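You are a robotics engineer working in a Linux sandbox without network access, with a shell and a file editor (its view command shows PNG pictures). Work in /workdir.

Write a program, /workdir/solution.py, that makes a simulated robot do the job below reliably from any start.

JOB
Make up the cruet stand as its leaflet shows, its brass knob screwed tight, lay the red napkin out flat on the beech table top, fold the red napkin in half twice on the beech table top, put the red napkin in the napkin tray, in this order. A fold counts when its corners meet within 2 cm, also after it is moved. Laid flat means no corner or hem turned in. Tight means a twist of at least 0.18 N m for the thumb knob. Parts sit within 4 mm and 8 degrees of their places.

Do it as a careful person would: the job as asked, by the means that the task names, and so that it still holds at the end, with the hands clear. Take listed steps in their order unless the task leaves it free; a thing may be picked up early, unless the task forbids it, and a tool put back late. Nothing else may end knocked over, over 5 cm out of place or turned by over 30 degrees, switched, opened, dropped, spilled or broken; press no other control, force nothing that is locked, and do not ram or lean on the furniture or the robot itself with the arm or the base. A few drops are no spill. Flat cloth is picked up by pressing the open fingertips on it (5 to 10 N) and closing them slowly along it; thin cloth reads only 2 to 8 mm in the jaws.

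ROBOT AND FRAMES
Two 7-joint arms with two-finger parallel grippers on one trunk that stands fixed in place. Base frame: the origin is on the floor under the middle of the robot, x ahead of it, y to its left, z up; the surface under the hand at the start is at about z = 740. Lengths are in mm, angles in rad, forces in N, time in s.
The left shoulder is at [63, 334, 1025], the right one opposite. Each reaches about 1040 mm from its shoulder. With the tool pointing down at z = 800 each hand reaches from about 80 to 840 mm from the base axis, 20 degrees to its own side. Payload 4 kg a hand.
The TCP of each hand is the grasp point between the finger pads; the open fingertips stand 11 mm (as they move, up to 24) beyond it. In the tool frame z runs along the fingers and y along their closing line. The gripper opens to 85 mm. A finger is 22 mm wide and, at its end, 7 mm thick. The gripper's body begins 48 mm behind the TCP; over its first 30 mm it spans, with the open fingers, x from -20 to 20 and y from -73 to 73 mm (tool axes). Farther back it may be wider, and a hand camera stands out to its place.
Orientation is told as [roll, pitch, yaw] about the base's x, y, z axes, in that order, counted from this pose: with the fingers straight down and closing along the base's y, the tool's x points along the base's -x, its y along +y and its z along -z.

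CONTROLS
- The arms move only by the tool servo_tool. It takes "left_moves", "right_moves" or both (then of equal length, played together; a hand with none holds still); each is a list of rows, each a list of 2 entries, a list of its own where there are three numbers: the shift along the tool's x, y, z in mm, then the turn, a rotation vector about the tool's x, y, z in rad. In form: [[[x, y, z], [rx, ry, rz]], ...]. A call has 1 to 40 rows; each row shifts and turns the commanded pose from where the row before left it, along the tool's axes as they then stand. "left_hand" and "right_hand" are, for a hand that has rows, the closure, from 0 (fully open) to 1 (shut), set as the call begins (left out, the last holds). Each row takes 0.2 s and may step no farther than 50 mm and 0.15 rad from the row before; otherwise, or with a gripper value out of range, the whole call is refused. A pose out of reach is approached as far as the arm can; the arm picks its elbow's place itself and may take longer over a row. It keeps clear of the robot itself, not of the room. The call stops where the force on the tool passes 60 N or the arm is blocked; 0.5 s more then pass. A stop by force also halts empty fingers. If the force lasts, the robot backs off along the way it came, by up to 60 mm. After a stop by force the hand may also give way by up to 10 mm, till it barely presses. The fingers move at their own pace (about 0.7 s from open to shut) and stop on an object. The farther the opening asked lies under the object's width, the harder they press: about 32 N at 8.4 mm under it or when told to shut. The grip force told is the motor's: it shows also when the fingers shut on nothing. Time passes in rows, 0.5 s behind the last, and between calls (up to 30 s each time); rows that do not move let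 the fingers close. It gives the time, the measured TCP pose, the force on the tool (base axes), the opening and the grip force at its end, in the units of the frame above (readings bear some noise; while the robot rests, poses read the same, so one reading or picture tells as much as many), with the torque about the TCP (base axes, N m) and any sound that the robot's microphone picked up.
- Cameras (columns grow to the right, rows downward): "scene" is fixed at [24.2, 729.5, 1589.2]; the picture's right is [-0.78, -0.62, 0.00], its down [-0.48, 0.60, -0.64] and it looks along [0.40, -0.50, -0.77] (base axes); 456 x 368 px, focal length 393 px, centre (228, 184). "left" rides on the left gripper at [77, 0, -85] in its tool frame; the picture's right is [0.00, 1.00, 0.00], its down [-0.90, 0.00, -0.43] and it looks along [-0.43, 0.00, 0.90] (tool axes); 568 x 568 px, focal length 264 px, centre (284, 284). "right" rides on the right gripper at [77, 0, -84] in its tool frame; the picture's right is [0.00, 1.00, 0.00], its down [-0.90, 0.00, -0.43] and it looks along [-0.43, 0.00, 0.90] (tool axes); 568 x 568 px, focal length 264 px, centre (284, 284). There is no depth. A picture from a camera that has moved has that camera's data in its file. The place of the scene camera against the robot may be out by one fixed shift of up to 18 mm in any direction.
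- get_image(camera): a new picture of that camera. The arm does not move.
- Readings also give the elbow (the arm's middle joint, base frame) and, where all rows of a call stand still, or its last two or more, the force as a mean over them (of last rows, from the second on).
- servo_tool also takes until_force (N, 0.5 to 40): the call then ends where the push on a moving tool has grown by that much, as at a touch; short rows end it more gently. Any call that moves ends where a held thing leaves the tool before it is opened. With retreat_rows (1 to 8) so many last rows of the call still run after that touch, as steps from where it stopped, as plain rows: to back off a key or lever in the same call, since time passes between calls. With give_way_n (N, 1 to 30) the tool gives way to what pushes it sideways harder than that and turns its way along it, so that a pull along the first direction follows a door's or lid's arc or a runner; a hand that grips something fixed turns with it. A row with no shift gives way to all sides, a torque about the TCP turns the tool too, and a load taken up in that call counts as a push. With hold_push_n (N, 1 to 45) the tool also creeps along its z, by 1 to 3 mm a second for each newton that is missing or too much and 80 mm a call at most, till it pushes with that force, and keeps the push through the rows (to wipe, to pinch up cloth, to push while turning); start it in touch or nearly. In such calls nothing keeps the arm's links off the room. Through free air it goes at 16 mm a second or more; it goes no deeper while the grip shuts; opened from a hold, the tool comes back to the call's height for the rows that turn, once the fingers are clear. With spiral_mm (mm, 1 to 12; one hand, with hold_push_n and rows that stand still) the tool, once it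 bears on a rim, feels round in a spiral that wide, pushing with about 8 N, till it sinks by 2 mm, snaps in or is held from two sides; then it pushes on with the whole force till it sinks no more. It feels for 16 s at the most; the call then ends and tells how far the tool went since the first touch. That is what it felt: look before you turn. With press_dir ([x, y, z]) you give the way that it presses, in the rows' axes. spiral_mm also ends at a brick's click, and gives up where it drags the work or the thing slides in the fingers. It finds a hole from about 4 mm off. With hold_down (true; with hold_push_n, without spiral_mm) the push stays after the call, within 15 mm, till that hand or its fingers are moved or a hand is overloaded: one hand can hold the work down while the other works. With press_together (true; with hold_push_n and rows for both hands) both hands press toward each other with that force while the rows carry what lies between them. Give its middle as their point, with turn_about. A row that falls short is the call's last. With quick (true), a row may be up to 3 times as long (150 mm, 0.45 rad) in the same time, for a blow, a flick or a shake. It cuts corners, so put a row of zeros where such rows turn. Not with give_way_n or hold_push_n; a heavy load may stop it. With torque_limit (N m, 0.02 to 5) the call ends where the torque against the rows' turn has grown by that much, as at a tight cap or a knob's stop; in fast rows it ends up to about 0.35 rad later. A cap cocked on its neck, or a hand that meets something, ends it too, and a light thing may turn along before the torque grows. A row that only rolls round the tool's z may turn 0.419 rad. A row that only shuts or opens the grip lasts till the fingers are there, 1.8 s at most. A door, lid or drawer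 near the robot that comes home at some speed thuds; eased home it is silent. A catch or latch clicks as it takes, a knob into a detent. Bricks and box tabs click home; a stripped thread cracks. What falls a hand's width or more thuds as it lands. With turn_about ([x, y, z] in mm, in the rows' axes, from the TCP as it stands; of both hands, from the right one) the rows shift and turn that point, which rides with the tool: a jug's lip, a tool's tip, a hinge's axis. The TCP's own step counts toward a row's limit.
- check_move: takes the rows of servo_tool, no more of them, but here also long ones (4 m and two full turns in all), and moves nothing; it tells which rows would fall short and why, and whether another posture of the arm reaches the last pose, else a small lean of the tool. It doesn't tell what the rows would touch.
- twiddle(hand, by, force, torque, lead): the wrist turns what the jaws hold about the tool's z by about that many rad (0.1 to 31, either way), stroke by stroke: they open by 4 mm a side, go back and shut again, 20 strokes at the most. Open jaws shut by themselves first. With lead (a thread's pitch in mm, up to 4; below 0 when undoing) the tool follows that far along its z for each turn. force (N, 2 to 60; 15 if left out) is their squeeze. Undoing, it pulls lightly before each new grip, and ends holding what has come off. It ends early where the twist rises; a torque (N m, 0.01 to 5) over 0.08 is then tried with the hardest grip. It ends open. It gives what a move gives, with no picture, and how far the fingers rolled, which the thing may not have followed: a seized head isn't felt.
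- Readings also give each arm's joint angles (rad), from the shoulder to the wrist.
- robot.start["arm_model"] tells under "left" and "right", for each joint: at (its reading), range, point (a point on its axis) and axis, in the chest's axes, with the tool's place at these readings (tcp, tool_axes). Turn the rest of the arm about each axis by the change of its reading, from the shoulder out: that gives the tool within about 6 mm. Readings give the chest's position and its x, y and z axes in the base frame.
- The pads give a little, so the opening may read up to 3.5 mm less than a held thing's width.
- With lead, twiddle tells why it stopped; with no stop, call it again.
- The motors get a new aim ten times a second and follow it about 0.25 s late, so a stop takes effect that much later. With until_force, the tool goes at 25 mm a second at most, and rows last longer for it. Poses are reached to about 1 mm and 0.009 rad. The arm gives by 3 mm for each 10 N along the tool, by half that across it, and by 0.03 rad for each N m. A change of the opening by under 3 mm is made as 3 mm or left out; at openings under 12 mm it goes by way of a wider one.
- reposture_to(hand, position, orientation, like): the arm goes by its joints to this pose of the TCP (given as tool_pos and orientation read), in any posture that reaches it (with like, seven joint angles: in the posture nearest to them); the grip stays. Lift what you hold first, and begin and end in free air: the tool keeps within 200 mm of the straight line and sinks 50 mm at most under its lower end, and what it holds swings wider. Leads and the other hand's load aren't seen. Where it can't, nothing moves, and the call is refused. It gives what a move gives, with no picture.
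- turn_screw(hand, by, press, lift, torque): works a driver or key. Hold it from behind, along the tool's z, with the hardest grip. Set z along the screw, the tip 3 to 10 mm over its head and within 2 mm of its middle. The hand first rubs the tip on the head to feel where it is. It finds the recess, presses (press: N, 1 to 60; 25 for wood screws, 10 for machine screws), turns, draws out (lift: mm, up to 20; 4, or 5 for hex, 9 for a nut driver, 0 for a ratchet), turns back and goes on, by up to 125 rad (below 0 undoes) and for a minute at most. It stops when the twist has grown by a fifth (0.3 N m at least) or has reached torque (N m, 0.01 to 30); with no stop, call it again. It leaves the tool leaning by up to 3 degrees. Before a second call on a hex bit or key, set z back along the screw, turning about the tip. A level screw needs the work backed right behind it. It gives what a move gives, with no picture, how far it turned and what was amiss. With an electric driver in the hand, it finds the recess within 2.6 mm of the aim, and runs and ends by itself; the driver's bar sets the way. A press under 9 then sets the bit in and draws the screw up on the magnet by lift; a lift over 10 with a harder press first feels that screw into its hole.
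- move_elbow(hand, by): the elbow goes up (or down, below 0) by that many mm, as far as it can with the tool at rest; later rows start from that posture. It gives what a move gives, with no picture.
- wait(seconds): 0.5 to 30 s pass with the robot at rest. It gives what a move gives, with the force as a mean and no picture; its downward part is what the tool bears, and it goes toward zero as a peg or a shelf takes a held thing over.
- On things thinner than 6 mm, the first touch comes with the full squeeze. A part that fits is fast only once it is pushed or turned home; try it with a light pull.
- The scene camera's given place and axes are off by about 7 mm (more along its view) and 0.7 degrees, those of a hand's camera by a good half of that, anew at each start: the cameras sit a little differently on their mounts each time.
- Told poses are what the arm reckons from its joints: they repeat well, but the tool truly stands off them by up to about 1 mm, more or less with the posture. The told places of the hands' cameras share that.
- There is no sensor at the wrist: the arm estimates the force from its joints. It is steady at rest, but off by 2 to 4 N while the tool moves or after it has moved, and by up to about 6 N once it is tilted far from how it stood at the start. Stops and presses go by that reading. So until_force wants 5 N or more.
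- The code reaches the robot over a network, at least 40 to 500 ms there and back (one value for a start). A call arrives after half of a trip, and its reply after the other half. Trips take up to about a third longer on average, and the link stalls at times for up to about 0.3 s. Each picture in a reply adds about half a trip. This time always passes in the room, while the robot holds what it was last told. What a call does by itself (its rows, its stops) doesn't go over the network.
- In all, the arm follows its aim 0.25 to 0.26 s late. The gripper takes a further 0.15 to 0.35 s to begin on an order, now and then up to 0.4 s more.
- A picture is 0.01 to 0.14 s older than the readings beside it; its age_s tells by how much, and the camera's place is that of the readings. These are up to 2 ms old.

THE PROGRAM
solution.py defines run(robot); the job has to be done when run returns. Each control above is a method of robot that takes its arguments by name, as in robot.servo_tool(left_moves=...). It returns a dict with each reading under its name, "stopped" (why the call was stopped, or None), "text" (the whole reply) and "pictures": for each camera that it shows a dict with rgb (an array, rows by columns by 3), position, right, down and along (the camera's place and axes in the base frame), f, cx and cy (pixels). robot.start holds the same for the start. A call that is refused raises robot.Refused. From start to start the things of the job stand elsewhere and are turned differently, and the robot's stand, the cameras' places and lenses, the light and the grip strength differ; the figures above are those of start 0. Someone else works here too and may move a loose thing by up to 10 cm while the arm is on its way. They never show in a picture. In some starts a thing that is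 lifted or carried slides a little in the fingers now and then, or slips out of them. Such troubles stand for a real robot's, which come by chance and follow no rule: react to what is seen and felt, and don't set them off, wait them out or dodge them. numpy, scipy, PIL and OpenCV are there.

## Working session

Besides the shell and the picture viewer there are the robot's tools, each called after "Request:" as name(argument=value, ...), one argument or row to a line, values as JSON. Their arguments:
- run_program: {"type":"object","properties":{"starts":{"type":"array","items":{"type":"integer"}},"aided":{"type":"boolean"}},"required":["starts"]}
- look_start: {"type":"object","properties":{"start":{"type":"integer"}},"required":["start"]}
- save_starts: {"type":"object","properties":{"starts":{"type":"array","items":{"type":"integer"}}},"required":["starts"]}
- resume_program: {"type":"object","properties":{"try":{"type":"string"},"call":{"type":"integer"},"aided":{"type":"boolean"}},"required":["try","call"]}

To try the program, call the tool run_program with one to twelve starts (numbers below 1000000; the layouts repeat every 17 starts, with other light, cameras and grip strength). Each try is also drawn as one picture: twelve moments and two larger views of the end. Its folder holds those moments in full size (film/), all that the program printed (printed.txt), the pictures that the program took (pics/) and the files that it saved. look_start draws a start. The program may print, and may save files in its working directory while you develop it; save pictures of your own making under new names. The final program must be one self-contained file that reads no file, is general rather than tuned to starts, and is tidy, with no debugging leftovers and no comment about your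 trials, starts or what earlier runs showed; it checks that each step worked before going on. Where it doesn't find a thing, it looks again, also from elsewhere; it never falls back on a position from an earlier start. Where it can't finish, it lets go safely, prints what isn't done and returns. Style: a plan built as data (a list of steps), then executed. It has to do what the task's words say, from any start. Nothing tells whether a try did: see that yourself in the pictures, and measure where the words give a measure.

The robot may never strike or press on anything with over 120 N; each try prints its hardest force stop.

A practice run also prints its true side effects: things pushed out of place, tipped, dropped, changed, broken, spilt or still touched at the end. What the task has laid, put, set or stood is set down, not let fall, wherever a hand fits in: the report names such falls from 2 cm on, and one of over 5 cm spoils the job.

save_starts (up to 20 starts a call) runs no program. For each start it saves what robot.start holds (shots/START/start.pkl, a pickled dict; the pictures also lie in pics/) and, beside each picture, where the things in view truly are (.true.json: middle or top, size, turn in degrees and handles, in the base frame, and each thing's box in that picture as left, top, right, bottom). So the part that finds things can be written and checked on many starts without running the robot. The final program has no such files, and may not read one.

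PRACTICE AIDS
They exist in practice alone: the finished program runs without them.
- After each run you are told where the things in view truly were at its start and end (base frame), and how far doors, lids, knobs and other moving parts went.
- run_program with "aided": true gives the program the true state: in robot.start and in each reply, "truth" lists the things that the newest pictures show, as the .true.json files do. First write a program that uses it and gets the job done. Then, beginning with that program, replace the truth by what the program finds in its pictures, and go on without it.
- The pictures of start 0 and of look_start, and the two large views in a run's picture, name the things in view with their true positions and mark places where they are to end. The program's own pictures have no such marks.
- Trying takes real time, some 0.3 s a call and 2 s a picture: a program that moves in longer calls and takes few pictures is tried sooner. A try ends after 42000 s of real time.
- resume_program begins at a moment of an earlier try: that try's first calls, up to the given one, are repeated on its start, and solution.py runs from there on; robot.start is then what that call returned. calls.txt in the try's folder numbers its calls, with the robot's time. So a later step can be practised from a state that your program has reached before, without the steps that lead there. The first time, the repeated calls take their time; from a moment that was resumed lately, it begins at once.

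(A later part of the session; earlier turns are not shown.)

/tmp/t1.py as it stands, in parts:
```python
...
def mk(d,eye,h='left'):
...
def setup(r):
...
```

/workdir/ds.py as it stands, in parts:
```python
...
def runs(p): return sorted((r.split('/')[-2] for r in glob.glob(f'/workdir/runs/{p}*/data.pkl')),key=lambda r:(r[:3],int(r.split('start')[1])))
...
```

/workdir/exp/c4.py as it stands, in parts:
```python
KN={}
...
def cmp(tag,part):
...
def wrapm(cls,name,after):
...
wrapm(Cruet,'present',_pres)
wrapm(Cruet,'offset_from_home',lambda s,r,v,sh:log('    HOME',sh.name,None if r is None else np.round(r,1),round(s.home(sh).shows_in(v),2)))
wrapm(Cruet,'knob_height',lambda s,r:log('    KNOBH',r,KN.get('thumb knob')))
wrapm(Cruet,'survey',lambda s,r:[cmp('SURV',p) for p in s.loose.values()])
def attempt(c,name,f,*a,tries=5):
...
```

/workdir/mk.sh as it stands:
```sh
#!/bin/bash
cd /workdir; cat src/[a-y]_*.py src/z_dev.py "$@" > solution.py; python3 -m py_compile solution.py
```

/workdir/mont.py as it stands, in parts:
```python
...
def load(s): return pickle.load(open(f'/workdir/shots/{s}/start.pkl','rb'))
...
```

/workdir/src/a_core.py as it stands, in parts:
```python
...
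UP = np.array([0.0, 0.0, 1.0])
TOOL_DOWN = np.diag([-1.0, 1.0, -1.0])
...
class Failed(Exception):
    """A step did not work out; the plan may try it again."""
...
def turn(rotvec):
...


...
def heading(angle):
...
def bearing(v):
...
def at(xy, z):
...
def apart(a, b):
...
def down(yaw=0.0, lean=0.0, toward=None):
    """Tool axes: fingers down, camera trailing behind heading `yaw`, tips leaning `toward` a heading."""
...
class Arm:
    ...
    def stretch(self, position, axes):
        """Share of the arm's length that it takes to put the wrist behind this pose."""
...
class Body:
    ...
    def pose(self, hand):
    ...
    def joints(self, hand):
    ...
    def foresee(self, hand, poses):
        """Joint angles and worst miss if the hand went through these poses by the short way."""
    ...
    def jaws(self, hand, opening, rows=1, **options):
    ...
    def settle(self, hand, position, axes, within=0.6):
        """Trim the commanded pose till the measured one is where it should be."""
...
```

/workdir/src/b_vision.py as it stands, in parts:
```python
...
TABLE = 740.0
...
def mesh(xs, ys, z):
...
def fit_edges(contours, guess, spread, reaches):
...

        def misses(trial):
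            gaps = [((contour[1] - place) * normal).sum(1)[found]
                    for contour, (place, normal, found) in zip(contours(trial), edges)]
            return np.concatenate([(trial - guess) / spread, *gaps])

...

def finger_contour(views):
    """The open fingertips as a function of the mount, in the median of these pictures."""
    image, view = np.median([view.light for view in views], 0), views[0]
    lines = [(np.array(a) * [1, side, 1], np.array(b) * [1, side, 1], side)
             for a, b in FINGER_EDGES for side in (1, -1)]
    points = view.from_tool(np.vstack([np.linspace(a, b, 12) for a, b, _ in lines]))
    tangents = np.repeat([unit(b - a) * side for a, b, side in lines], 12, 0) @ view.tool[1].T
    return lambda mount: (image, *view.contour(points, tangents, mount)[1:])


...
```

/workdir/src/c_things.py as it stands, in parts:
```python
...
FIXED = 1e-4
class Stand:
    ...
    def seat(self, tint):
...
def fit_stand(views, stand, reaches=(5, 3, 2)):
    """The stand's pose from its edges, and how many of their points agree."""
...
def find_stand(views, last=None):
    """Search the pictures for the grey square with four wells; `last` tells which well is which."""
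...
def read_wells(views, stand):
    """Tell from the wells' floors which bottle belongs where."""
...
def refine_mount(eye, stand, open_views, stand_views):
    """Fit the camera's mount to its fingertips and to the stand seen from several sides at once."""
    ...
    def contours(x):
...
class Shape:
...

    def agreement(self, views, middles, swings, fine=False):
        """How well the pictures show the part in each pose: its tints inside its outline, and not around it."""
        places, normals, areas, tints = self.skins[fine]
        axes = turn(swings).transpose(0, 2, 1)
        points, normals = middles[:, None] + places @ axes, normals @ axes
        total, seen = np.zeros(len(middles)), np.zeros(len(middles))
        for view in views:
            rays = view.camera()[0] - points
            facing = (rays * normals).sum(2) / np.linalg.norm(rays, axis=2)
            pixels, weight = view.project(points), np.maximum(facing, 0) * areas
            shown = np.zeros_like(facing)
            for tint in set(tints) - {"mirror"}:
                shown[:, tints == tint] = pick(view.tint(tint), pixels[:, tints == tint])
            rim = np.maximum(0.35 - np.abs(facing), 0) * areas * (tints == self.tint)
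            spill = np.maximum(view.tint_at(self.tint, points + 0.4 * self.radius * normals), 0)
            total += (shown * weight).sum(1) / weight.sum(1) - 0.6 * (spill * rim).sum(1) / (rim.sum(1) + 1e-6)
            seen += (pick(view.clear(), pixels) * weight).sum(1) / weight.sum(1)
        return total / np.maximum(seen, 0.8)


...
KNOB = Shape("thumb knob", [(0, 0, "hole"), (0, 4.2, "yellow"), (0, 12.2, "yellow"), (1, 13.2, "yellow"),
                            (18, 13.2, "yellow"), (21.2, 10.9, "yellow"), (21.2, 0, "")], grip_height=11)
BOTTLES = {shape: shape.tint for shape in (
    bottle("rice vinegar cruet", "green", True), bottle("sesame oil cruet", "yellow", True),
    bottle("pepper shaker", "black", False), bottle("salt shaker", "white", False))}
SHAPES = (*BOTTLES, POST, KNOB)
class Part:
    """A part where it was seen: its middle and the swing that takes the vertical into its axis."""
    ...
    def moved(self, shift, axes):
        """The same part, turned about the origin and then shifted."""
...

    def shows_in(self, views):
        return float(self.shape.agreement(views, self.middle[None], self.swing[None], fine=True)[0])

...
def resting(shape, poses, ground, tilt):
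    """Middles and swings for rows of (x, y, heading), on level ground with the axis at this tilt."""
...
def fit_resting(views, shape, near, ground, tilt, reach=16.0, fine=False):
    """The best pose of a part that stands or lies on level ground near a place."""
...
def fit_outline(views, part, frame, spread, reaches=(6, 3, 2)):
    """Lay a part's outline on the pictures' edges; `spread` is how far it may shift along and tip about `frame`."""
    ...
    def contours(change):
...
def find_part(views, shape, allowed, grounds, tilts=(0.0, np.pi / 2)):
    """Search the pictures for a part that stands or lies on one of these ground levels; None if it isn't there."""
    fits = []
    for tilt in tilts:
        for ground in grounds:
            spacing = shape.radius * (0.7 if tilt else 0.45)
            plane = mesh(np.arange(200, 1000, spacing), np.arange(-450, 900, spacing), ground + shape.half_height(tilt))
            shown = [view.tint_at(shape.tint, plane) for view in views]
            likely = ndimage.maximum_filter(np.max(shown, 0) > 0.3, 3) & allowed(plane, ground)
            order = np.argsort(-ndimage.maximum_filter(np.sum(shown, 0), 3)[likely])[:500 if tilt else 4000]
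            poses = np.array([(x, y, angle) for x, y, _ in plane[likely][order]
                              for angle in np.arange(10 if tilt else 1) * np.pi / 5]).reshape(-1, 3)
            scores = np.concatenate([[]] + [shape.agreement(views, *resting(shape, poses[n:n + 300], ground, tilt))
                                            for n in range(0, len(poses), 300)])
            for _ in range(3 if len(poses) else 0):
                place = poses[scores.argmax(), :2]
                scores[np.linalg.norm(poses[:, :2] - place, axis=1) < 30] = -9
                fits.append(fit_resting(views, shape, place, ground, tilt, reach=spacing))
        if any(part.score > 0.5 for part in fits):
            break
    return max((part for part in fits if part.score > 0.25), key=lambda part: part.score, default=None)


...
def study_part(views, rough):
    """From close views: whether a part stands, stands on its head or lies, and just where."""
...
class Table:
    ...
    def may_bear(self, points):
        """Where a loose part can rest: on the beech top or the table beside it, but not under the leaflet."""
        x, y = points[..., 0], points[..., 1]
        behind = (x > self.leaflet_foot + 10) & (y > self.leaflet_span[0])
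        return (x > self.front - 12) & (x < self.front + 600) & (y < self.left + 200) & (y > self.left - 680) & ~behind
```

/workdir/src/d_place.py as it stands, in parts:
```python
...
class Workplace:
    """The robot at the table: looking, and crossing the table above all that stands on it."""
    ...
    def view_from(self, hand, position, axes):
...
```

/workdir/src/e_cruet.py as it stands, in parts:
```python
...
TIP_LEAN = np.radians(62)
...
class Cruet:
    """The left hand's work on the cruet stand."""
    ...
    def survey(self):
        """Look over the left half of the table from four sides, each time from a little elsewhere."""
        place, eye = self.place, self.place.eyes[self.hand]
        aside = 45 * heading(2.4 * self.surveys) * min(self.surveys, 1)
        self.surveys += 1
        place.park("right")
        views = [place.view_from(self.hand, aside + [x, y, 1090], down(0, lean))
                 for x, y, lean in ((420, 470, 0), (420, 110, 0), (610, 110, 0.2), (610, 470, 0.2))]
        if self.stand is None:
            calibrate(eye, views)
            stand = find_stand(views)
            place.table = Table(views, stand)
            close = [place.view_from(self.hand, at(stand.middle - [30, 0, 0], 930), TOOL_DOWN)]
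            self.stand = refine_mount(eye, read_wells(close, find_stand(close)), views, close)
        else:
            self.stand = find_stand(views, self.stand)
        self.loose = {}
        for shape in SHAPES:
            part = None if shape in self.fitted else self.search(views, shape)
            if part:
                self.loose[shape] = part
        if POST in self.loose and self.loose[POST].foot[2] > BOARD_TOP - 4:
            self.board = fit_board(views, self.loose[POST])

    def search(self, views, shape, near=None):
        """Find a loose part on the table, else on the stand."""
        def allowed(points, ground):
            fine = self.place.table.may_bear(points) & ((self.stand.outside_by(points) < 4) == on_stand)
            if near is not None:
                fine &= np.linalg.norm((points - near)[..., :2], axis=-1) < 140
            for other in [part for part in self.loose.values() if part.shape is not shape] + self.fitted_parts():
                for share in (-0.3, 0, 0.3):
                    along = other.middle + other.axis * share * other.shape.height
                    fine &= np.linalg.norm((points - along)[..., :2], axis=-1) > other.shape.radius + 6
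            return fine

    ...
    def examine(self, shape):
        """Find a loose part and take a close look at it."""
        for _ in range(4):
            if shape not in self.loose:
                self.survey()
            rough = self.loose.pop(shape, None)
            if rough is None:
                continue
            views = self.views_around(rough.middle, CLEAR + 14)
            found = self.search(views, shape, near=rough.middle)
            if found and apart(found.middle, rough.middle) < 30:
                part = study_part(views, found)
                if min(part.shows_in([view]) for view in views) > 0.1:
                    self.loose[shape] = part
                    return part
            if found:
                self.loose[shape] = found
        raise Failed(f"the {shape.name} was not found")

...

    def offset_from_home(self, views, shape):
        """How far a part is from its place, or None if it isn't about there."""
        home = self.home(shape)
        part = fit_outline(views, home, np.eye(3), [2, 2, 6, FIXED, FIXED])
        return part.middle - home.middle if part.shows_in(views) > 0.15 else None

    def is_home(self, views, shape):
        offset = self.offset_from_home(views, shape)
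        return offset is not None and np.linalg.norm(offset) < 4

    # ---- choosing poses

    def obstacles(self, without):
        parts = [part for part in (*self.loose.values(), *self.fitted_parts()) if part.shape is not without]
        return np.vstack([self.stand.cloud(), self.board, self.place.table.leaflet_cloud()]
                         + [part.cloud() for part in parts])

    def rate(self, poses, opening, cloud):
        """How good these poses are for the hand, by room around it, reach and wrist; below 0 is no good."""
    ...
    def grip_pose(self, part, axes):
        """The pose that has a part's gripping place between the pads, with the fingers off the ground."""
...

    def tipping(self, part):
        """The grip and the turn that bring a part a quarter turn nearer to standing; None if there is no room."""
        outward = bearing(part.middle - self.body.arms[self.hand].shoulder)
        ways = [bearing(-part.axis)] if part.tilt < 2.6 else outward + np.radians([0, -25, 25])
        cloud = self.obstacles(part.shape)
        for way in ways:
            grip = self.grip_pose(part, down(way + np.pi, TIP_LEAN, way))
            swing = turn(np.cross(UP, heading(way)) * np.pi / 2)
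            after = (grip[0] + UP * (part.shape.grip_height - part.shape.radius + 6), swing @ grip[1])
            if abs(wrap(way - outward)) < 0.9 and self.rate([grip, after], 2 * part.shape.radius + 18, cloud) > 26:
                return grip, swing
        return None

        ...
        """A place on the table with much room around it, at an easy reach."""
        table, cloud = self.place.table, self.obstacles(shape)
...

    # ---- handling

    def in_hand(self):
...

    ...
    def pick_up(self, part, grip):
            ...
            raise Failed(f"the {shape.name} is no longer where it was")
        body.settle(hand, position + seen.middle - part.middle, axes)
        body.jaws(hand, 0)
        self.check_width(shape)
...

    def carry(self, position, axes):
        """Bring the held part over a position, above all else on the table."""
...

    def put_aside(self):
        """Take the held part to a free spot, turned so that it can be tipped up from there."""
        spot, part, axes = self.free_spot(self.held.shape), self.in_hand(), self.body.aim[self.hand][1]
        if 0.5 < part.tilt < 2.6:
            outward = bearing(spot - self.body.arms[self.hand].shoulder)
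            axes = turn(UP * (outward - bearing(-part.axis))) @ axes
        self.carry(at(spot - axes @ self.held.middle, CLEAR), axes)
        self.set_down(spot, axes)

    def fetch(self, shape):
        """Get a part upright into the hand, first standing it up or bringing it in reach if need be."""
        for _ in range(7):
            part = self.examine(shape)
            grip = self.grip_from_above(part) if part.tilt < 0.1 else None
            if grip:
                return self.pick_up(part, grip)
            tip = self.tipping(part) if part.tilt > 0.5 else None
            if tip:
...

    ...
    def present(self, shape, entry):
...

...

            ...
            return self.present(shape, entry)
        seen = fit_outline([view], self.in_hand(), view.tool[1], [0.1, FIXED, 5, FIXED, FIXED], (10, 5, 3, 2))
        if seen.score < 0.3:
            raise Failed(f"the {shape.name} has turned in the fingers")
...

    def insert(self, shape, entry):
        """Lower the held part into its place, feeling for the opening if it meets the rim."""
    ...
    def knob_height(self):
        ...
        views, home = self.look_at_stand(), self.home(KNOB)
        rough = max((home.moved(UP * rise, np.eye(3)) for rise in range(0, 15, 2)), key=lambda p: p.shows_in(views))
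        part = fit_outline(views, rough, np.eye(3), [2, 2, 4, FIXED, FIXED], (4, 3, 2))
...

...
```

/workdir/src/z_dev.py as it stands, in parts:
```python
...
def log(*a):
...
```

```bash
cd /workdir && cat > /tmp/t10.py <<'E'
import sys; sys.path.insert(0,'/tmp')
from t1 import *
for f in('d_place','e_cruet'): exec(open(f'/workdir/src/{f}.py').read())
np.set_printoptions(suppress=True,precision=2,linewidth=160)
class R: start=pickle.load(open('/workdir/shots/10/start.pkl','rb'))
w=Workplace(R); c=Cruet(w); b=w.body; arm=b.arms['left']
print(b.joints('left'))
for xy in ((549,-35),(600,100),(480,100),(650,334),(700,100)):
  part=Part(KNOB,at(xy,751),[np.pi,0,0]); out=bearing(part.middle-arm.shoulder)
  for dw in (0,-0.8,0.8,-1.57,1.57):
    way=out+dw
    grip=c.grip_pose(part,down(way+np.pi,TIP_LEAN,way)); swing=turn(np.cross(UP,heading(way))*np.pi/2); after=(grip[0]+UP*4,swing@grip[1])
    s=''
    for pose in(grip,after):
        q,m=b.foresee('left',[(at(pose[0],930),pose[1]),pose]); s+=f" z{pose[1][:,2]} st{arm.stretch(*pose):.2f} q{q} miss{m:.0f} |"
    print(xy,dw,s)
E
python3 /tmp/t10.py | cut -c1-230
```

```text
[ 0.02  0.52 -0.58  1.31  0.28  1.39  2.55]
(549, -35) 0  z[ 0.7  -0.53 -0.47] st0.48 q[-0.14  1.65 -1.14  2.18 -0.12 -1.33  1.35] miss1 | z[-0.37  0.28 -0.88] st1.02 q[ 0.66  1.5   0.35  0.25 -0.33  1.99  0.03] miss92 |
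(549, -35) -0.8  z[ 0.11 -0.88 -0.47] st0.65 q[-0.37  1.41 -0.93  1.74 -0.91  0.22  2.5 ] miss0 | z[-0.06  0.47 -0.88] st0.97 q[0.78 1.32 0.01 0.53 0.29 1.68 0.65] miss20 |
(549, -35) 0.8  z[ 0.87  0.13 -0.47] st0.65 q[ 0.8   1.19 -0.45  1.76  1.92  1.38  3.54] miss0 | z[-0.46 -0.07 -0.88] st0.97 q[ 0.34  1.45 -0.99  0.49  0.61  1.73  5.38] miss23 |
(549, -35) -1.57  z[-0.53 -0.7  -0.47] st0.93 q[ 0.04  1.49 -0.58  0.74 -0.39  1.47  2.11] miss0 | z[ 0.28  0.37 -0.88] st0.85 q[ 0.8   1.08 -0.12  1.12  0.64  1.15  1.02] miss0 |
(549, -35) 1.57  z[ 0.53  0.7  -0.47] st0.93 q[ 0.93  1.46 -0.49  0.77  1.37  1.79  3.89] miss0 | z[-0.28 -0.37 -0.88] st0.85 q[ 0.03  1.34 -1.09  1.09  0.61  1.15  4.55] miss0 |
(600, 100) 0  z[ 0.81 -0.35 -0.47] st0.44 q[-0.41  1.71 -1.16  2.25 -0.09 -1.4   1.41] miss1 | z[-0.43  0.19 -0.88] st0.98 q[ 0.41  1.39  0.07  0.38 -0.06  1.86  0.02] miss67 |
(600, 100) -0.8  z[ 0.31 -0.83 -0.47] st0.62 q[-0.65  1.4  -0.91  1.81 -1.08  0.22  2.69] miss1 | z[-0.17  0.44 -0.88] st0.94 q[0.54 1.24 0.   0.73 0.29 1.57 0.61] miss0 |
(600, 100) 0.8  z[ 0.82  0.33 -0.47] st0.62 q[ 0.59  1.17 -0.42  1.83  1.91  1.38  3.46] miss0 | z[-0.43 -0.18 -0.88] st0.94 q[ 0.    1.44 -1.16  0.7   0.75  1.67  5.27] miss0 |
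(600, 100) -1.57  z[-0.35 -0.81 -0.47] st0.90 q[-0.23  1.43 -0.53  0.88 -0.43  1.41  2.18] miss0 | z[ 0.19  0.43 -0.88] st0.82 q[ 0.6   1.03 -0.06  1.24  0.61  1.08  1.  ] miss0 |
(600, 100) 1.57  z[ 0.35  0.81 -0.47] st0.90 q[ 0.67  1.42 -0.51  0.91  1.36  1.78  3.79] miss0 | z[-0.19 -0.43 -0.88] st0.82 q[-0.25  1.29 -1.05  1.21  0.58  1.08  4.55] miss0 |
(480, 100) 0  z[ 0.77 -0.43 -0.47] st0.31 q[-0.3   1.76 -0.96  2.48  0.08 -1.75  1.29] miss95 | z[-0.41  0.23 -0.88] st0.84 q[ 0.54  1.05  0.09  1.18 -0.06  1.4   0.06] miss0 |
(480, 100) -0.8  z[ 0.23 -0.85 -0.47] st0.50 q[-0.79  1.46 -0.95  2.1  -1.63  0.1   3.41] miss1 | z[-0.12  0.45 -0.88] st0.79 q[ 0.65  0.99 -0.03  1.34  0.32  1.24  0.47] miss0 |
(480, 100) 0.8  z[ 0.85  0.25 -0.47] st0.50 q[ 0.76  1.18 -0.48  2.13  1.86  1.54  3.16] miss0 | z[-0.45 -0.13 -0.88] st0.79 q[-0.15  1.33 -1.17  1.31  0.74  1.41  5.06] miss0 |
(480, 100) -1.57  z[-0.43 -0.77 -0.47] st0.78 q[-0.3   1.29 -0.51  1.37 -0.44  1.19  2.37] miss0 | z[ 0.23  0.41 -0.88] st0.68 q[ 0.71  0.86 -0.1   1.68  0.73  0.89  0.75] miss0 |
(480, 100) 1.57  z[ 0.43  0.77 -0.47] st0.78 q[ 0.73  1.31 -0.59  1.39  1.29  1.77  3.42] miss0 | z[-0.23 -0.41 -0.88] st0.68 q[-0.33  1.18 -1.04  1.65  0.61  0.85  4.45] miss0 |
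(650, 334) 0  z[ 0.88 -0.   -0.47] st0.45 q[-0.85  1.79 -1.24  2.24 -0.1  -1.41  1.53] miss1 | z[-0.47  0.   -0.88] st0.99 q[ 0.01  1.41  0.11  0.33 -0.09  1.9   0.03] miss74 |
(650, 334) -0.8  z[ 0.61 -0.64 -0.47] st0.62 q[-0.98  1.32 -0.78  1.8  -1.31  0.35  2.85] miss0 | z[-0.33  0.34 -0.88] st0.94 q[0.16 1.24 0.1  0.71 0.21 1.57 0.65] miss0 |
(650, 334) 0.8  z[ 0.62  0.63 -0.47] st0.62 q[ 0.22  1.15 -0.36  1.83  1.89  1.32  3.45] miss0 | z[-0.33 -0.34 -0.88] st0.94 q[-0.39  1.43 -1.09  0.68  0.69  1.66  5.3 ] miss1 |
(650, 334) -1.57  z[-0.   -0.88 -0.47] st0.90 q[-0.61  1.42 -0.44  0.87 -0.52  1.44  2.21] miss0 | z[ 0.    0.47 -0.88] st0.82 q[0.23 1.03 0.04 1.23 0.52 1.06 1.06] miss0 |
(650, 334) 1.57  z[ 0.    0.88 -0.47] st0.90 q[ 0.28  1.41 -0.46  0.89  1.32  1.76  3.81] miss0 | z[-0.   -0.47 -0.88] st0.82 q[-0.63  1.26 -0.97  1.19  0.49  1.06  4.6 ] miss0 |
(700, 100) 0  z[ 0.83 -0.31 -0.47] st0.56 q[-0.39  1.64 -1.19  1.96 -0.19 -1.16  1.41] miss1 | z[-0.44  0.16 -0.88] st1.11 q[ 0.3   1.66  0.39  0.25 -0.43  1.99 -0.13] miss230 |
(700, 100) -0.8  z[ 0.36 -0.81 -0.47] st0.73 q[-0.5   1.37 -0.81  1.5  -0.9   0.37  2.34] miss1 | z[-0.19  0.43 -0.88] st1.06 q[ 0.43  1.58  0.88  0.25 -0.59  1.99  0.65] miss184 |
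(700, 100) 0.8  z[ 0.8   0.38 -0.47] st0.73 q[ 0.52  1.21 -0.37  1.52  1.88  1.24  3.71] miss0 | z[-0.42 -0.2  -0.88] st1.06 q[ 0.21  1.61  0.22  0.25 -0.58  1.99  5.45] miss191 |
(700, 100) -1.57  z[-0.3  -0.83 -0.47] st1.02 q[-0.06  1.7  -0.24  0.25 -0.76  1.81  1.93] miss84 | z[ 0.16  0.44 -0.88] st0.95 q[ 0.52  1.26 -0.05  0.69  0.54  1.34  1.21] miss1 |
(700, 100) 1.57  z[ 0.31  0.83 -0.47] st1.02 q[0.79 1.68 0.86 0.25 0.14 1.77 4.38] miss67 | z[-0.16 -0.44 -0.88] st0.95 q[-0.08  1.42 -1.03  0.65  0.54  1.35  4.69] miss0 |
```

```bash
cd /workdir && python3 - <<'E'
p='src/b_vision.py'; s=open(p).read()
old=s[s.index('        def misses(trial):'):s.index('def finger_contour')]
new='''        def gaps(trial):
            return np.concatenate([((contour[1] - place) * normal).sum(1)[found]
                                   for contour, (place, normal, found) in zip(contours(trial), edges)])

        def misses(trial):
            scale = max(reach / 5, 0.5)
            sizes = gaps(trial) / scale
            return np.r_[(trial - guess) / spread, scale * np.sign(sizes) * np.sqrt(np.log1p(sizes ** 2))]

        best = guess + spread * optimize.least_squares(lambda x: misses(guess + spread * x), (best - guess) / spread,
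                                                       diff_step=None, ftol=1e-5).x
    return best, int((np.abs(gaps(best)) < 0.8).sum())


'''
new=new.replace("diff_step=None, ","")
s=s.replace(old,new); open(p,'w').write(s)

p='src/c_things.py'; s=open(p).read()
s=s.replace('''    def agreement(self, views, middles, swings, fine=False):
        """How well the pictures show the part in each pose: its tints inside its outline, and not around it."""''','''    def agreement(self, views, middles, swings, fine=False, alone=True):
        """How well the pictures show the part in each pose: its tints inside its outline and, if alone, not around."""''')
s=s.replace("rim = np.maximum(0.35 - np.abs(facing), 0) * areas * (tints == self.tint)","rim = np.maximum(0.35 - np.abs(facing), 0) * areas * (tints == self.tint) * alone")
s=s.replace('''    def shows_in(self, views):
        return float(self.shape.agreement(views, self.middle[None], self.swing[None], fine=True)[0])''','''    def shows_in(self, views, alone=False):
        return float(self.shape.agreement(views, self.middle[None], self.swing[None], True, alone)[0])''')
s=s.replace('''                fits.append(fit_resting(views, shape, place, ground, tilt, reach=spacing))
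''','''                part = fit_resting(views, shape, place, ground, tilt, reach=spacing)
                fits += [part] if allowed(part.middle) else []
''').replace("& allowed(plane, ground)","& allowed(plane)")
s=s.replace("(x > self.front - 12)","(x > self.front - 3)")
open(p,'w').write(s)

p='src/e_cruet.py'; s=open(p).read()
s=s.replace("def allowed(points, ground):","def allowed(points):")
s=s.replace('''            close = [place.view_from(self.hand, at(stand.middle - [30, 0, 0], 930), TOOL_DOWN)]
            self.stand = refine_mount(eye, read_wells(close, find_stand(close)), views, close)
''','''            close = [place.view_from(self.hand, at(stand.middle - 20 * heading(yaw), 930), down(yaw))
                     for yaw in (0, 2.1, -2.1)]
            stand = read_wells(close, find_stand(close[-1:]))
            unmoved = [view for view in views + close if fit_stand([view], stand)[1] > 60]
            self.stand = refine_mount(eye, stand, views, unmoved)
''')
s=s.replace('''                part = study_part(views, found)
''','''                part = study_part(views, found)
                if shape is KNOB and 0.5 < part.tilt < 2.6 and part.axis @ rough.axis < 0:
                    part = Part(shape, part.middle, -part.swing, part.score)
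''')
old=s[s.index('    def tipping('):s.index('    # ---- handling')]
new='''    def tipping(self, part, way, cloud):
        """The worth, grip and turn for tipping a part so that its end that points along `way` comes down."""
        shape = part.shape
        grip = self.grip_pose(part, down(way + np.pi, TIP_LEAN, way))
        swing = turn(np.cross(UP, heading(way)) * np.pi / 2)
        after = (grip[0] + UP * max(shape.grip_height - shape.radius, 3), swing @ grip[1])
        return self.rate([grip, after], 2 * shape.radius + 18, cloud), grip, swing

    def tipping_ways(self, spot):
        """The headings in which the arm can tip a thing: about at right angles to its reach."""
        return bearing(spot - self.body.arms[self.hand].shoulder) + np.array([-1.2, -0.8, -1.6, 1.2, 0.8, 1.6])

    def best_tipping(self, part):
        ways = self.tipping_ways(part.middle) if part.tilt > 2.6 else [bearing(-part.axis)]
        cloud = self.obstacles(part.shape)
        worth, grip, swing = max((self.tipping(part, way, cloud) for way in ways), key=lambda option: option[0])
        return (grip, swing) if worth > 25 else None

    def free_spots(self, cloud):
        """A few places on the table with much room around them, at an easy reach; the best first."""
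        table = self.place.table
        spots = mesh(np.arange(table.front + 90, table.leaflet_foot - 80, 20),
                     np.arange(table.left - 520, table.left - 60, 20), TABLE).reshape(-1, 3)
        room = np.linalg.norm(spots[:, None, :2] - cloud[None, ::3, :2], axis=2).min(1)
        reach = np.linalg.norm((spots - self.body.arms[self.hand].shoulder)[:, :2], axis=1)
        chosen = []
        for index in np.argsort(np.maximum(np.abs(reach - 510) - 60, 0) - np.minimum(room, 110)):
            if len(chosen) < 8 and room[index] > 45 and all(apart(spots[index], other) > 55 for other in chosen):
                chosen.append(spots[index])
        if not chosen:
            raise Failed("there is no free spot on the table")
        return chosen

'''
s=s.replace(old,new)
old=s[s.index('    def put_aside('):s.index('        self.carry(at(spot - axes')]
new='''    def put_aside(self):
        """Take the held part to a free spot; unless it is upright, to one where it can be tipped up."""
        part, axes = self.in_hand(), self.body.aim[self.hand][1]
        shape, cloud = part.shape, self.obstacles(part.shape)
        spots = self.free_spots(cloud)
        spot = spots[0]
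        if part.tilt > 0.5:
            def worth(option):
                middles, swings = resting(shape, np.array([[*option[0][:2], option[1] + np.pi]]), TABLE, np.pi / 2)
                return round(self.tipping(Part(shape, middles[0], swings[0]), option[1], cloud)[0])

            spot, way = max(((spot, way) for spot in spots for way in self.tipping_ways(spot)), key=worth)
            if part.tilt < 2.6:
                axes = turn(UP * (way - bearing(-part.axis))) @ axes
'''
s=s.replace(old,new)
s=s.replace("tip = self.tipping(part) if","tip = self.best_tipping(part) if")
s=s.replace('''        body.settle(hand, position + seen.middle - part.middle, axes)
        body.jaws(hand, 0)''','''        if apart(seen.middle, part.middle) < 2.5:
            seen = part
        body.settle(hand, position + seen.middle - part.middle, axes)
        body.jaws(hand, 0)''')
s=s.replace('''        seen = fit_outline([view], self.in_hand(), view.tool[1], [0.1, FIXED, 5, FIXED, FIXED], (10, 5, 3, 2))
''','''        slid = max((self.in_hand().moved(-UP * by, np.eye(3)) for by in range(-2, 22, 2)),
                   key=lambda part: fit_outline([view], part, axes, [FIXED] * 5, (2,)).score)
        seen = fit_outline([view], slid, axes, [0.1, FIXED, 3, FIXED, FIXED], (3, 2))
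''')
s=s.replace("key=lambda p: p.shows_in(views))","\n                    key=lambda part: part.shows_in(views, alone=True))").replace("2)), \n","2)),\n")
open(p,'w').write(s)
E
cat > /tmp/t11.py <<'E'
import sys; sys.path.insert(0,'/tmp')
from t1 import *
SH={s.name:s for s in SHAPES}
for r in runs('016'):
    D,eye,op=setup(r); s=find_stand(op[:2]); s=read_wells(op[:3],refine_mount(eye,s,op,op[:3]))
    def home(shape):
        if shape in BOTTLES: return Part(shape,s.seat(shape.tint)+UP*shape.height/2)
        return Part(shape,s.middle+UP*(shape.height/2+(88 if shape is KNOB else 0)))
    e=mk(D[-1],eye); print(r,np.round([home(x).shows_in([e]) for x in SHAPES],2),'empty',np.round([home(x).shows_in([op[2]]) for x in SHAPES],2))
E
python3 /tmp/t11.py; ./mk.sh exp/c4.py
```

```text
016_start1 [ 0.63  0.82  0.57  0.2  -0.24  0.71] empty [-0.09 -0.53 -0.21  0.2  -1.   -0.78]
016_start2 [-0.04  0.46  0.67  0.88 -0.06  0.72] empty [-0.37 -0.04  0.26  0.32 -1.   -1.  ]
016_start3 [ 0.47  0.3   0.22  0.85 -0.1   0.75] empty [ 0.02 -0.44  0.15  0.23 -1.   -1.  ]
016_start4 [ 0.46  0.47  0.63  0.88  0.05 -1.  ] empty [-0.3  -0.23  0.37  0.43 -1.   -1.  ]
016_start5 [ 0.61  0.44  0.88  0.11 -0.32  0.67] empty [-0.66 -0.1   0.33  0.15 -1.   -1.  ]
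016_start6 [ 0.59  0.39  0.66  0.93 -0.23  0.68] empty [-0.24 -0.25  0.27  0.53 -1.   -1.  ]
016_start7 [ 0.24  0.37  0.85  0.93 -0.11  0.69] empty [-0.29 -0.01  0.29  0.53 -1.   -1.  ]
016_start8 [ 0.44  0.26  0.74  0.78 -0.19  0.68] empty [-0.05 -0.13  0.25  0.23 -1.   -1.  ]
016_start9 [ 0.71  0.61  0.6   0.87  0.11 -0.84] empty [-0.19 -0.19 -0.02  0.35 -1.   -0.88]
016_start10 [ 0.53  0.31  0.7   0.91  0.1  -1.  ] empty [-0.24 -0.02  0.25  0.4  -1.   -1.  ]
016_start11 [ 0.61  0.57  0.63  0.88  0.21 -1.  ] empty [-0.29 -0.23  0.39  0.33 -1.   -1.  ]
016_start12 [ 0.59  0.79  0.63  0.23 -0.32  0.74] empty [-0.05 -0.33 -0.04  0.24 -0.99 -0.74]
```

```bash
cd /workdir && cat > /tmp/t11.py <<'E'
import sys; sys.path.insert(0,'/tmp')
from t1 import *
SH={s.name:s for s in SHAPES}
for r in runs('016'):
    D,eye,op=setup(r); s=find_stand(op[:2]); s=read_wells(op[:3],refine_mount(eye,s,op,op[:3]))
    def home(shape):
        if shape in BOTTLES: return Part(shape,s.seat(shape.tint)+UP*shape.height/2)
        return Part(shape,s.middle+UP*(shape.height/2+(88 if shape is KNOB else 0)))
    def f(v,x):
        p=fit_outline([v],home(x),np.eye(3),[.5,.5,2,FIXED,FIXED],(3,2)); return p.score,p.middle[2]-home(x).middle[2]
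    dn={d['tag'][5:]:mk(d,eye) for d in D if d['tag'].startswith('done')}
    a=np.array([f(dn[x.name],x) for x in SHAPES[:5]])
    print(r[9:],a[:,0].round(2),a[:,1].round(1),'end',np.round([f(mk(D[-1],eye),x)[0] for x in SHAPES[:5]],2),'empty',np.round([f(op[2],x)[0] for x in SHAPES[:5]],2))
E
python3 /tmp/t11.py
```

```text
1 [0.83 0.78 0.77 0.   0.86] [ 1.4 -0.7  2.5  0.   2.2] end [0.76 0.54 0.68 0.23 0.45] empty [0.17 0.1  0.38 0.17 0.27]
2 [0.81 0.79 0.63 0.7  0.85] [2.1 3.  0.2 1.3 1.5] end [0.5  0.71 0.5  0.74 0.5 ] empty [0.17 0.23 0.11 0.32 0.22]
3 [0.82 0.69 0.65 0.59 0.79] [3.1 1.3 1.7 0.5 1.2] end [0.77 0.77 0.49 0.68 0.46] empty [0.2  0.27 0.06 0.29 0.3 ]
4 [0.76 0.83 0.72 0.72 0.83] [2.6 1.  1.5 2.3 0.8] end [0.64 0.76 0.62 0.76 0.78] empty [0.17 0.16 0.31 0.27 0.21]
5 [0.81 0.67 0.67 0.59 0.81] [2.8 1.5 2.4 0.4 0.8] end [0.81 0.62 0.43 0.52 0.38] empty [0.37 0.23 0.14 0.23 0.25]
6 [0.66 0.78 0.68 0.72 0.88] [-0.6  0.5  2.1  2.3  1. ] end [0.64 0.64 0.59 0.65 0.37] empty [0.13 0.14 0.18 0.17 0.2 ]
7 [0.65 0.72 0.63 0.67 0.83] [3.  1.2 0.9 2.3 0.4] end [0.41 0.64 0.5  0.75 0.57] empty [0.2  0.19 0.17 0.24 0.25]
8 [0.8  0.7  0.7  0.26 0.84] [ 0.3  3.5  1.  -1.1  0.3] end [0.65 0.72 0.49 0.61 0.41] empty [0.26 0.21 0.19 0.22 0.21]
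9 [0.76 0.77 0.83 0.76 0.8 ] [1.2 1.6 1.4 3.  0.8] end [0.76 0.66 0.66 0.74 0.71] empty [0.16 0.2  0.29 0.15 0.21]
10 [0.8  0.83 0.25 0.71 0.86] [ 5.2  3.8 -0.7  2.9  1. ] end [0.56 0.57 0.6  0.7  0.83] empty [0.17 0.22 0.16 0.22 0.24]
11 [0.75 0.77 0.67 0.65 0.82] [ 3.7  3.8  1.7 -0.2  0.6] end [0.6  0.66 0.61 0.75 0.81] empty [0.11 0.14 0.24 0.2  0.22]
12 [0.77 0.67 0.61 0.13 0.83] [2.8 1.5 1.6 3.1 0.5] end [0.66 0.56 0.58 0.29 0.46] empty [0.18 0.11 0.3  0.17 0.26]
```

```bash
cd /workdir && python3 - <<'E'
p='src/e_cruet.py'; s=open(p).read()
old=s[s.index('    def offset_from_home('):s.index('    # ---- choosing poses')]
new='''    def is_home(self, views, shape):
        home = self.home(shape)
        part = fit_outline(views, home, np.eye(3), [1, 1, 3, FIXED, FIXED], (5, 3, 2))
        return part.score + 0.4 * part.shows_in(views) > 0.48 and np.linalg.norm(part.middle - home.middle) < 5

'''
s=s.replace(old,new); open(p,'w').write(s)
p='exp/c4.py'; s=open(p).read()
old=s[s.index("wrapm(Cruet,'offset_from_home'"):s.index("wrapm(Cruet,'knob_height'")]
s=s.replace(old,'''def _home(s,r,v,sh):
    p=fit_outline(v,s.home(sh),np.eye(3),[1,1,3,FIXED,FIXED],(5,3,2)); log('    HOME',sh.name,r,np.round(p.middle-s.home(sh).middle,1),round(p.score,2),round(p.shows_in(v),2))
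wrapm(Cruet,'is_home',_home)
''').replace("log('    KNOBH',r,KN.get('thumb knob'))","log('    KNOBH',r,KN['thumb knob']['centre'])").replace("tries=5","tries=3")
s=s.replace("wrapm(Cruet,'survey',lambda s,r:[cmp('SURV',p) for p in s.loose.values()])","wrapm(Cruet,'survey',lambda s,r:log('    SURV',*[f'{p.shape.name[:4]} {np.linalg.norm(p.middle-KN[p.shape.name][\"centre\"]):.0f} t{p.tilt:.0f} {p.score:.2f}' for p in s.loose.values()]))")
open(p,'w').write(s)
E
sed -i 's/f.{p.shape.name\[:4\]} {np.linalg.norm(p.middle-KN\[p.shape.name\]\["centre"\]):.0f} t{p.tilt:.0f} {p.score:.2f}./"%s %.0f t%.0f %.2f"%(p.shape.name[:4],np.linalg.norm(p.middle-KN[p.shape.name]["centre"]),p.tilt,p.score)/' exp/c4.py; ./mk.sh exp/c4.py
```

```text
(no output)
```

Request:
run_program(
  starts=[10,1,4],
  aided=true,
)

```text
start 10: the program ran to its end; ended at 125 s after 69 calls; force stops 0; side effects: tt knob is still touched; picture: runs/020_start10/film.png
truly, at the start (base frame, mm): cruet stand middle [633.0, 317.0, 803.0], turned -4.0 degrees; handle post middle [464.0, 329.0, 796.0], turned -92.0 degrees; salt shaker middle [339.0, 191.0, 778.0], turned -53.0 degrees; pepper shaker middle [556.0, 151.0, 778.0], turned -170.0 degrees; sesame oil cruet middle [529.0, 69.0, 784.0], turned -12.0 degrees; rice vinegar cruet middle [448.0, 1.0, 784.0], turned 9.0 degrees; thumb knob middle [353.0, 390.0, 751.0], turned -68.0 degrees; red napkin middle [722.0, -320.0, 770.0], its own corners [[682.0, -197.0, 759.0], [629.0, -377.0, 756.0], [782.0, -439.0, 757.0], [809.0, -262.0, 757.0]], 32% lying open; beech table top top [648.0, -50.0, 740.0], turned -90.0 degrees; napkin tray top [458.0, -370.0, 745.0], turned -90.0 degrees; napkin tray middle [458.0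, -370.0, 754.0], turned -90.0 degrees; peg board middle [434.0, 330.0, 755.0], turned -92.0 degrees; linen basket middle [721.0, -321.0, 758.0], turned -100.0 degrees; leaflet middle [869.0, 173.0, 873.0], turned -87.0 degrees
truly, at the end (base frame, mm): cruet stand middle [633.0, 317.0, 803.0], turned -4.0 degrees; handle post middle [633.0, 316.0, 810.0], turned -84.0 degrees; salt shaker middle [339.0, 191.0, 778.0], turned -53.0 degrees; pepper shaker middle [556.0, 151.0, 778.0], turned -170.0 degrees; sesame oil cruet middle [529.0, 69.0, 784.0], turned -12.0 degrees; rice vinegar cruet middle [448.0, 1.0, 784.0], turned 9.0 degrees; thumb knob middle [339.0, 401.0, 876.0], turned -71.0 degrees; red napkin middle [722.0, -320.0, 770.0], its own corners [[682.0, -197.0, 759.0], [629.0, -377.0, 756.0], [782.0, -439.0, 757.0], [809.0, -262.0, 757.0]], 32% lying open; beech table top top [648.0, -50.0, 740.0], turned -90.0 degrees; napkin tray top [458.0, -370.0, 745.0], turned -90.0 degrees; peg board middle [434.0, 330.0, 755.0], turned -92.0 degrees; napkin tray middle [458.0, -370.0, 754.0], turned -90.0 degrees; brass thumb nut middle [483.0, 731.0, 748.0], turned -90.0 degrees; splash collar middle [423.0, -665.0, 753.0], turned -90.0 degrees
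retry knob : the left hand cannot reach [348. 399. 824.]
letgo the left hand cannot reach [347. 399. 921.]
retry knob : the left hand cannot reach [345. 399. 904.]
letgo the left hand cannot reach [343. 400. 921.]
retry knob : the left hand cannot reach [342. 400. 904.]
letgo the left hand cannot reach [340. 401. 921.]
GAVE UP knob

start 1: the program ran to its end; ended at 775 s after 328 calls; force stops 0; side effects: none; picture: runs/020_start1/film.png
truly, at the start (base frame, mm): cruet stand middle [659.0, 187.0, 803.0], turned -142.0 degrees; handle post middle [492.0, 449.0, 796.0], turned -94.0 degrees; salt shaker middle [414.0, 209.0, 778.0], turned 176.0 degrees; pepper shaker middle [530.0, 344.0, 778.0], turned -1.0 degrees; sesame oil cruet middle [402.0, 363.0, 784.0], turned -102.0 degrees; rice vinegar cruet middle [408.0, 120.0, 784.0], turned 19.0 degrees; thumb knob middle [589.0, 456.0, 751.0], turned 153.0 degrees; red napkin middle [741.0, -239.0, 770.0], its own corners [[677.0, -126.0, 759.0], [661.0, -313.0, 756.0], [822.0, -345.0, 757.0], [815.0, -165.0, 757.0]], 33% lying open; beech table top top [698.0, 50.0, 740.0], turned -90.0 degrees; napkin tray top [508.0, -270.0, 745.0], turned -90.0 degrees; napkin tray middle [508.0, -270.0, 754.0], turned -90.0 degrees; peg board middle [462.0, 451.0, 755.0], turned -94.0 degrees; linen basket middle [740.0, -240.0, 758.0], turned -89.0 degrees; leaflet middle [898.0, 199.0, 873.0], turned -91.0 degrees
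truly, at the end (base frame, mm): cruet stand middle [657.0, 187.0, 803.0], turned -144.0 degrees; handle post middle [658.0, 187.0, 810.0], turned -33.0 degrees; salt shaker middle [666.0, 242.0, 790.0], turned 68.0 degrees; pepper shaker middle [602.0, 195.0, 790.0], turned -19.0 degrees; sesame oil cruet middle [711.0, 178.0, 796.0], turned 67.0 degrees; rice vinegar cruet middle [649.0, 132.0, 796.0], turned 96.0 degrees; thumb knob middle [657.0, 187.0, 865.0], turned 133.0 degrees; red napkin middle [728.0, -240.0, 769.0], its own corners [[679.0, -130.0, 759.0], [636.0, -318.0, 757.0], [793.0, -363.0, 757.0], [814.0, -170.0, 757.0]], 35% lying open; beech table top top [698.0, 50.0, 740.0], turned -90.0 degrees; napkin tray top [508.0, -270.0, 745.0], turned -90.0 degrees; leaflet middle [898.0, 199.0, 873.0], turned -91.0 degrees; splash collar middle [473.0, -565.0, 753.0], turned -90.0 degrees; peg board middle [462.0, 451.0, 755.0], turned -94.0 degrees; napkin tray middle [508.0, -270.0, 754.0], turned -90.0 degrees
retry salt shaker : stopped in row 3 (left hand): the held thing left the tool; the commanded pose is now the measured one
letgo the salt shaker is not between the fingers
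retry salt shaker : the salt shaker is not between the fingers
done

start 4: the program ran to its end; ended at 609 s after 265 calls; force stops 0; side effects: none; picture: runs/020_start4/film.png
truly, at the start (base frame, mm): cruet stand middle [565.0, 253.0, 803.0], turned -69.0 degrees; handle post middle [419.0, 491.0, 796.0], turned -93.0 degrees; salt shaker middle [400.0, 207.0, 778.0], turned 45.0 degrees; pepper shaker middle [279.0, 488.0, 778.0], turned 118.0 degrees; sesame oil cruet middle [468.0, 397.0, 784.0], turned -160.0 degrees; rice vinegar cruet middle [373.0, 306.0, 784.0], turned 91.0 degrees; thumb knob middle [346.0, 537.0, 756.0], turned 165.0 degrees; red napkin middle [661.0, -243.0, 770.0], its own corners [[610.0, -124.0, 759.0], [573.0, -307.0, 756.0], [730.0, -357.0, 757.0], [742.0, -178.0, 757.0]], 32% lying open; beech table top top [598.0, 50.0, 740.0], turned -90.0 degrees; napkin tray top [408.0, -270.0, 745.0], turned -90.0 degrees; linen basket middle [659.0, -244.0, 758.0], turned -95.0 degrees; peg board middle [389.0, 492.0, 755.0], turned -93.0 degrees; napkin tray middle [408.0, -270.0, 754.0], turned -90.0 degrees; leaflet middle [800.0, 292.0, 873.0], turned -86.0 degrees
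truly, at the end (base frame, mm): cruet stand middle [565.0, 253.0, 803.0], turned -69.0 degrees; handle post middle [565.0, 253.0, 810.0], turned -76.0 degrees; salt shaker middle [514.0, 276.0, 790.0], turned 23.0 degrees; pepper shaker middle [542.0, 203.0, 790.0], turned -174.0 degrees; sesame oil cruet middle [587.0, 304.0, 796.0], turned 87.0 degrees; rice vinegar cruet middle [616.0, 230.0, 796.0], turned -120.0 degrees; thumb knob middle [565.0, 253.0, 865.0], turned -97.0 degrees; red napkin middle [661.0, -243.0, 770.0], its own corners [[610.0, -124.0, 759.0], [573.0, -307.0, 756.0], [730.0, -357.0, 757.0], [742.0, -178.0, 757.0]], 32% lying open; beech table top top [598.0, 50.0, 740.0], turned -90.0 degrees; napkin tray top [408.0, -270.0, 745.0], turned -90.0 degrees; leaflet middle [800.0, 292.0, 873.0], turned -86.0 degrees; peg board middle [389.0, 492.0, 755.0], turned -93.0 degrees; splash collar middle [373.0, -565.0, 753.0], turned -90.0 degrees; napkin tray middle [408.0, -270.0, 754.0], turned -90.0 degrees; enamel pot middle [548.0, -685.0, 781.0], turned -90.0 degrees
retry knob : the knob missed the rod
done
```

```bash
cd /workdir; for s in 10 1 4; do echo; grep -v '^#\|^==' runs/020_start$s/log.txt | cut -c1-170 | head -36; done
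```

```text
    SURV rice 0 t0 0.68 sesa 1 t0 0.61 pepp 1 t0 0.58 salt 0 t0 0.84 hand 1 t0 0.72 thum 2 t0 0.78
    EXAM handle post [464.1 329.3 796. ] tilt 0 axis [-0.  0.  1.] score 0.78 err [0.1 0.3 0. ] true tilt 0
    AIM handle post miss(tool) [ 0.7 -1.2] hand err [-0.5  0.7 -1.3] stand err [ 0.2 -0.1] score 0.36
    HOME handle post True [-0.1 -0.7  0.9] 0.74 0.3
    EXAM thumb knob [354.1 390.  750.6] tilt 180 axis [ 0.  0. -1.] score 0.88 err [ 1.1 -0.  -0.4] true tilt 180
!! FAILED knob the left hand cannot reach [348. 399. 824.]
!! LETGO FAILED the left hand cannot reach [347. 399. 921.]
!! FAILED knob the left hand cannot reach [345. 399. 904.]
!! LETGO FAILED the left hand cannot reach [343. 400. 921.]
!! FAILED knob the left hand cannot reach [342. 400. 904.]
!! LETGO FAILED the left hand cannot reach [340. 401. 921.]

    SURV rice 0 t0 0.73 sesa 1 t0 0.60 pepp 1 t0 0.64 salt 0 t0 0.83 hand 1 t0 0.58 thum 1 t0 0.92
    EXAM handle post [491.9 448.3 796. ] tilt 0 axis [-0. -0.  1.] score 0.81 err [-0.1 -0.7  0. ] true tilt 0
    AIM handle post miss(tool) [0. 0.] hand err [-0.3  0.1 -0.1] stand err [-0.3  0.2] score 0.88
    HOME handle post True [0.3 0.  1. ] 0.78 0.42
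    EXAM thumb knob [589.2 455.9 750.6] tilt 0 axis [0. 0. 1.] score 0.92 err [ 0.2 -0.1 -0.4] true tilt 0
    AIM thumb knob miss(tool) [0. 0.] hand err [-0.1  0.5  1.4] stand err [-0.3  0.2] score 0.78
    KNOBH 5.451456645578332 [659.0, 188.0, 871.0]
    KNOBH 5.200957716823382 [659.0, 188.0, 871.0]
    KNOBH -0.04034635676191556 [659.0, 188.0, 865.0]
    EXAM rice vinegar cruet [408.2 119.6 784. ] tilt 0 axis [ 0. -0.  1.] score 0.71 err [ 0.2 -0.4  0. ] true tilt 0
    AIM rice vinegar cruet miss(tool) [ 0.9 -0.7] hand err [-0.3  0.3 -1.1] stand err [ 0.8 -0.3] score 0.66
    HOME rice vinegar cruet True [ 0.1 -0.2  1. ] 0.71 0.72
    EXAM sesame oil cruet [402.5 363.3 784. ] tilt 0 axis [-0.  0.  1.] score 0.7 err [0.5 0.3 0. ] true tilt 0
    AIM sesame oil cruet miss(tool) [2.1 0.1] hand err [-1.   0.1  0.2] stand err [0.7 0.5] score 0.56
    HOME sesame oil cruet True [-0.2 -0.2  0.8] 0.6 0.67
    EXAM pepper shaker [530.6 344.2 778.2] tilt 0 axis [0. 0. 1.] score 0.72 err [0.6 0.2 0.2] true tilt 0
    AIM pepper shaker miss(tool) [ 0.1 -0.5] hand err [ 0.   0.  -1.1] stand err [-0.1 -0.6] score 0.76
    HOME pepper shaker True [-0.3 -0.7  1.4] 0.68 0.72
    EXAM salt shaker [414.3 209.  778.2] tilt 0 axis [0. 0. 1.] score 0.85 err [0.3 0.  0.2] true tilt 0
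!! FAILED salt shaker stopped in row 3 (left hand): the held thing left the tool; the commanded pose is now the measured one
!! LETGO FAILED the salt shaker is not between the fingers
    HOME salt shaker False [1.  0.1 2.5] 0.2 0.02
    SURV salt 479 t0 0.61
    EXAM salt shaker [ 788.8 -137.3  757.5] tilt 90 axis [-0.96  0.27  0.  ] score 0.15 err [ 377.8 -295.3   -0.5] true tilt 90
!! FAILED salt shaker the salt shaker is not between the fingers
    HOME salt shaker False [0.9 0.3 2.7] 0.23 0.01
    SURV salt 24 t0 0.64
    EXAM salt shaker [410.2 158.2 759.4] tilt 90 axis [-0.06 -1.   -0.  ] score 0.88 err [-0.8  0.2  1.4] true tilt 90
    EXAM salt shaker [411.6 156.8 778.2] tilt 0 axis [0. 0. 1.] score 0.79 err [ 0.6 -0.2  0.2] true tilt 0
    AIM salt shaker miss(tool) [0.3 0.4] hand err [ 0.1 -0.2 -0. ] stand err [0.  0.7] score 0.68
    HOME salt shaker True [1.5 1.1 1.2] 0.73 0.82

    SURV rice 1 t0 0.77 sesa 0 t0 0.67 pepp 1 t0 0.66 salt 1 t0 0.81 hand 1 t0 0.63 thum 6 t0 0.79
    EXAM handle post [418.6 490.4 796. ] tilt 0 axis [-0. -0.  1.] score 0.85 err [-0.4 -0.6  0. ] true tilt 0
    AIM handle post miss(tool) [0. 0.] hand err [ 0.2 -0.3  0.5] stand err [ 0.4 -0.4] score 0.69
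    HOME handle post True [-0.1  0.2  0.2] 0.72 0.47
    EXAM thumb knob [346.9 537.  750.6] tilt 0 axis [0. 0. 1.] score 0.55 err [ 0.9 -0.  -5.4] true tilt 30
    AIM thumb knob miss(tool) [ 1.  -0.3] hand err [-0.6 -0.3 12.7] stand err [ 0.3 -0.5] score 0.38
!! FAILED knob the knob missed the rod
    KNOBH None [427.0, 39.0, 751.0]
    SURV rice 1 t0 0.78 sesa 0 t0 0.67 pepp 1 t0 0.69 salt 2 t0 0.75 thum 2 t0 0.92
    EXAM thumb knob [426.3  38.2 750.6] tilt 0 axis [ 0. -0.  1.] score 0.91 err [-0.7 -0.8 -0.4] true tilt 0
    AIM thumb knob miss(tool) [0. 0.] hand err [0.7 0.  1.1] stand err [0.3 0.3] score 1.0
    KNOBH 5.1316644138289575 [565.0, 253.0, 871.0]
    KNOBH 5.160261919410459 [565.0, 253.0, 871.0]
    KNOBH -0.5854924242765946 [565.0, 253.0, 865.0]
    EXAM rice vinegar cruet [373.1 305.2 784. ] tilt 0 axis [-0.  0.  1.] score 0.66 err [ 0.1 -0.8  0. ] true tilt 0
    AIM rice vinegar cruet miss(tool) [ 0.1 -0.2] hand err [ 0.   1.  -0.4] stand err [-0.1  0.4] score 0.68
    HOME rice vinegar cruet True [ 0.5 -0.7  0.7] 0.52 0.16
    EXAM sesame oil cruet [468.4 396.9 784. ] tilt 0 axis [-0.  0.  1.] score 0.72 err [ 0.4 -0.1  0. ] true tilt 0
    AIM sesame oil cruet miss(tool) [1.4 0.3] hand err [-0.7  0.4 -0.6] stand err [-0.1 -0.1] score 0.8
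    HOME sesame oil cruet True [0.6 0.8 0.4] 0.64 0.64
    EXAM pepper shaker [279.5 487.2 778.2] tilt 0 axis [0. 0. 1.] score 0.76 err [ 0.5 -0.8  0.2] true tilt 0
    AIM pepper shaker miss(tool) [0.5 0.7] hand err [-0.1 -0.3 -0.7] stand err [0.2 0.3] score 0.87
    HOME pepper shaker True [-0.5  0.   0.5] 0.62 0.73
    EXAM salt shaker [399.7 207.1 778.2] tilt 0 axis [0. 0. 1.] score 0.83 err [-0.3  0.1  0.2] true tilt 0
    AIM salt shaker miss(tool) [ 0.1 -0.2] hand err [ 0.4  0.2 -0.9] stand err [0.1 0.4] score 0.54
    HOME salt shaker True [0.3 0.5 1.4] 0.71 0.87
```

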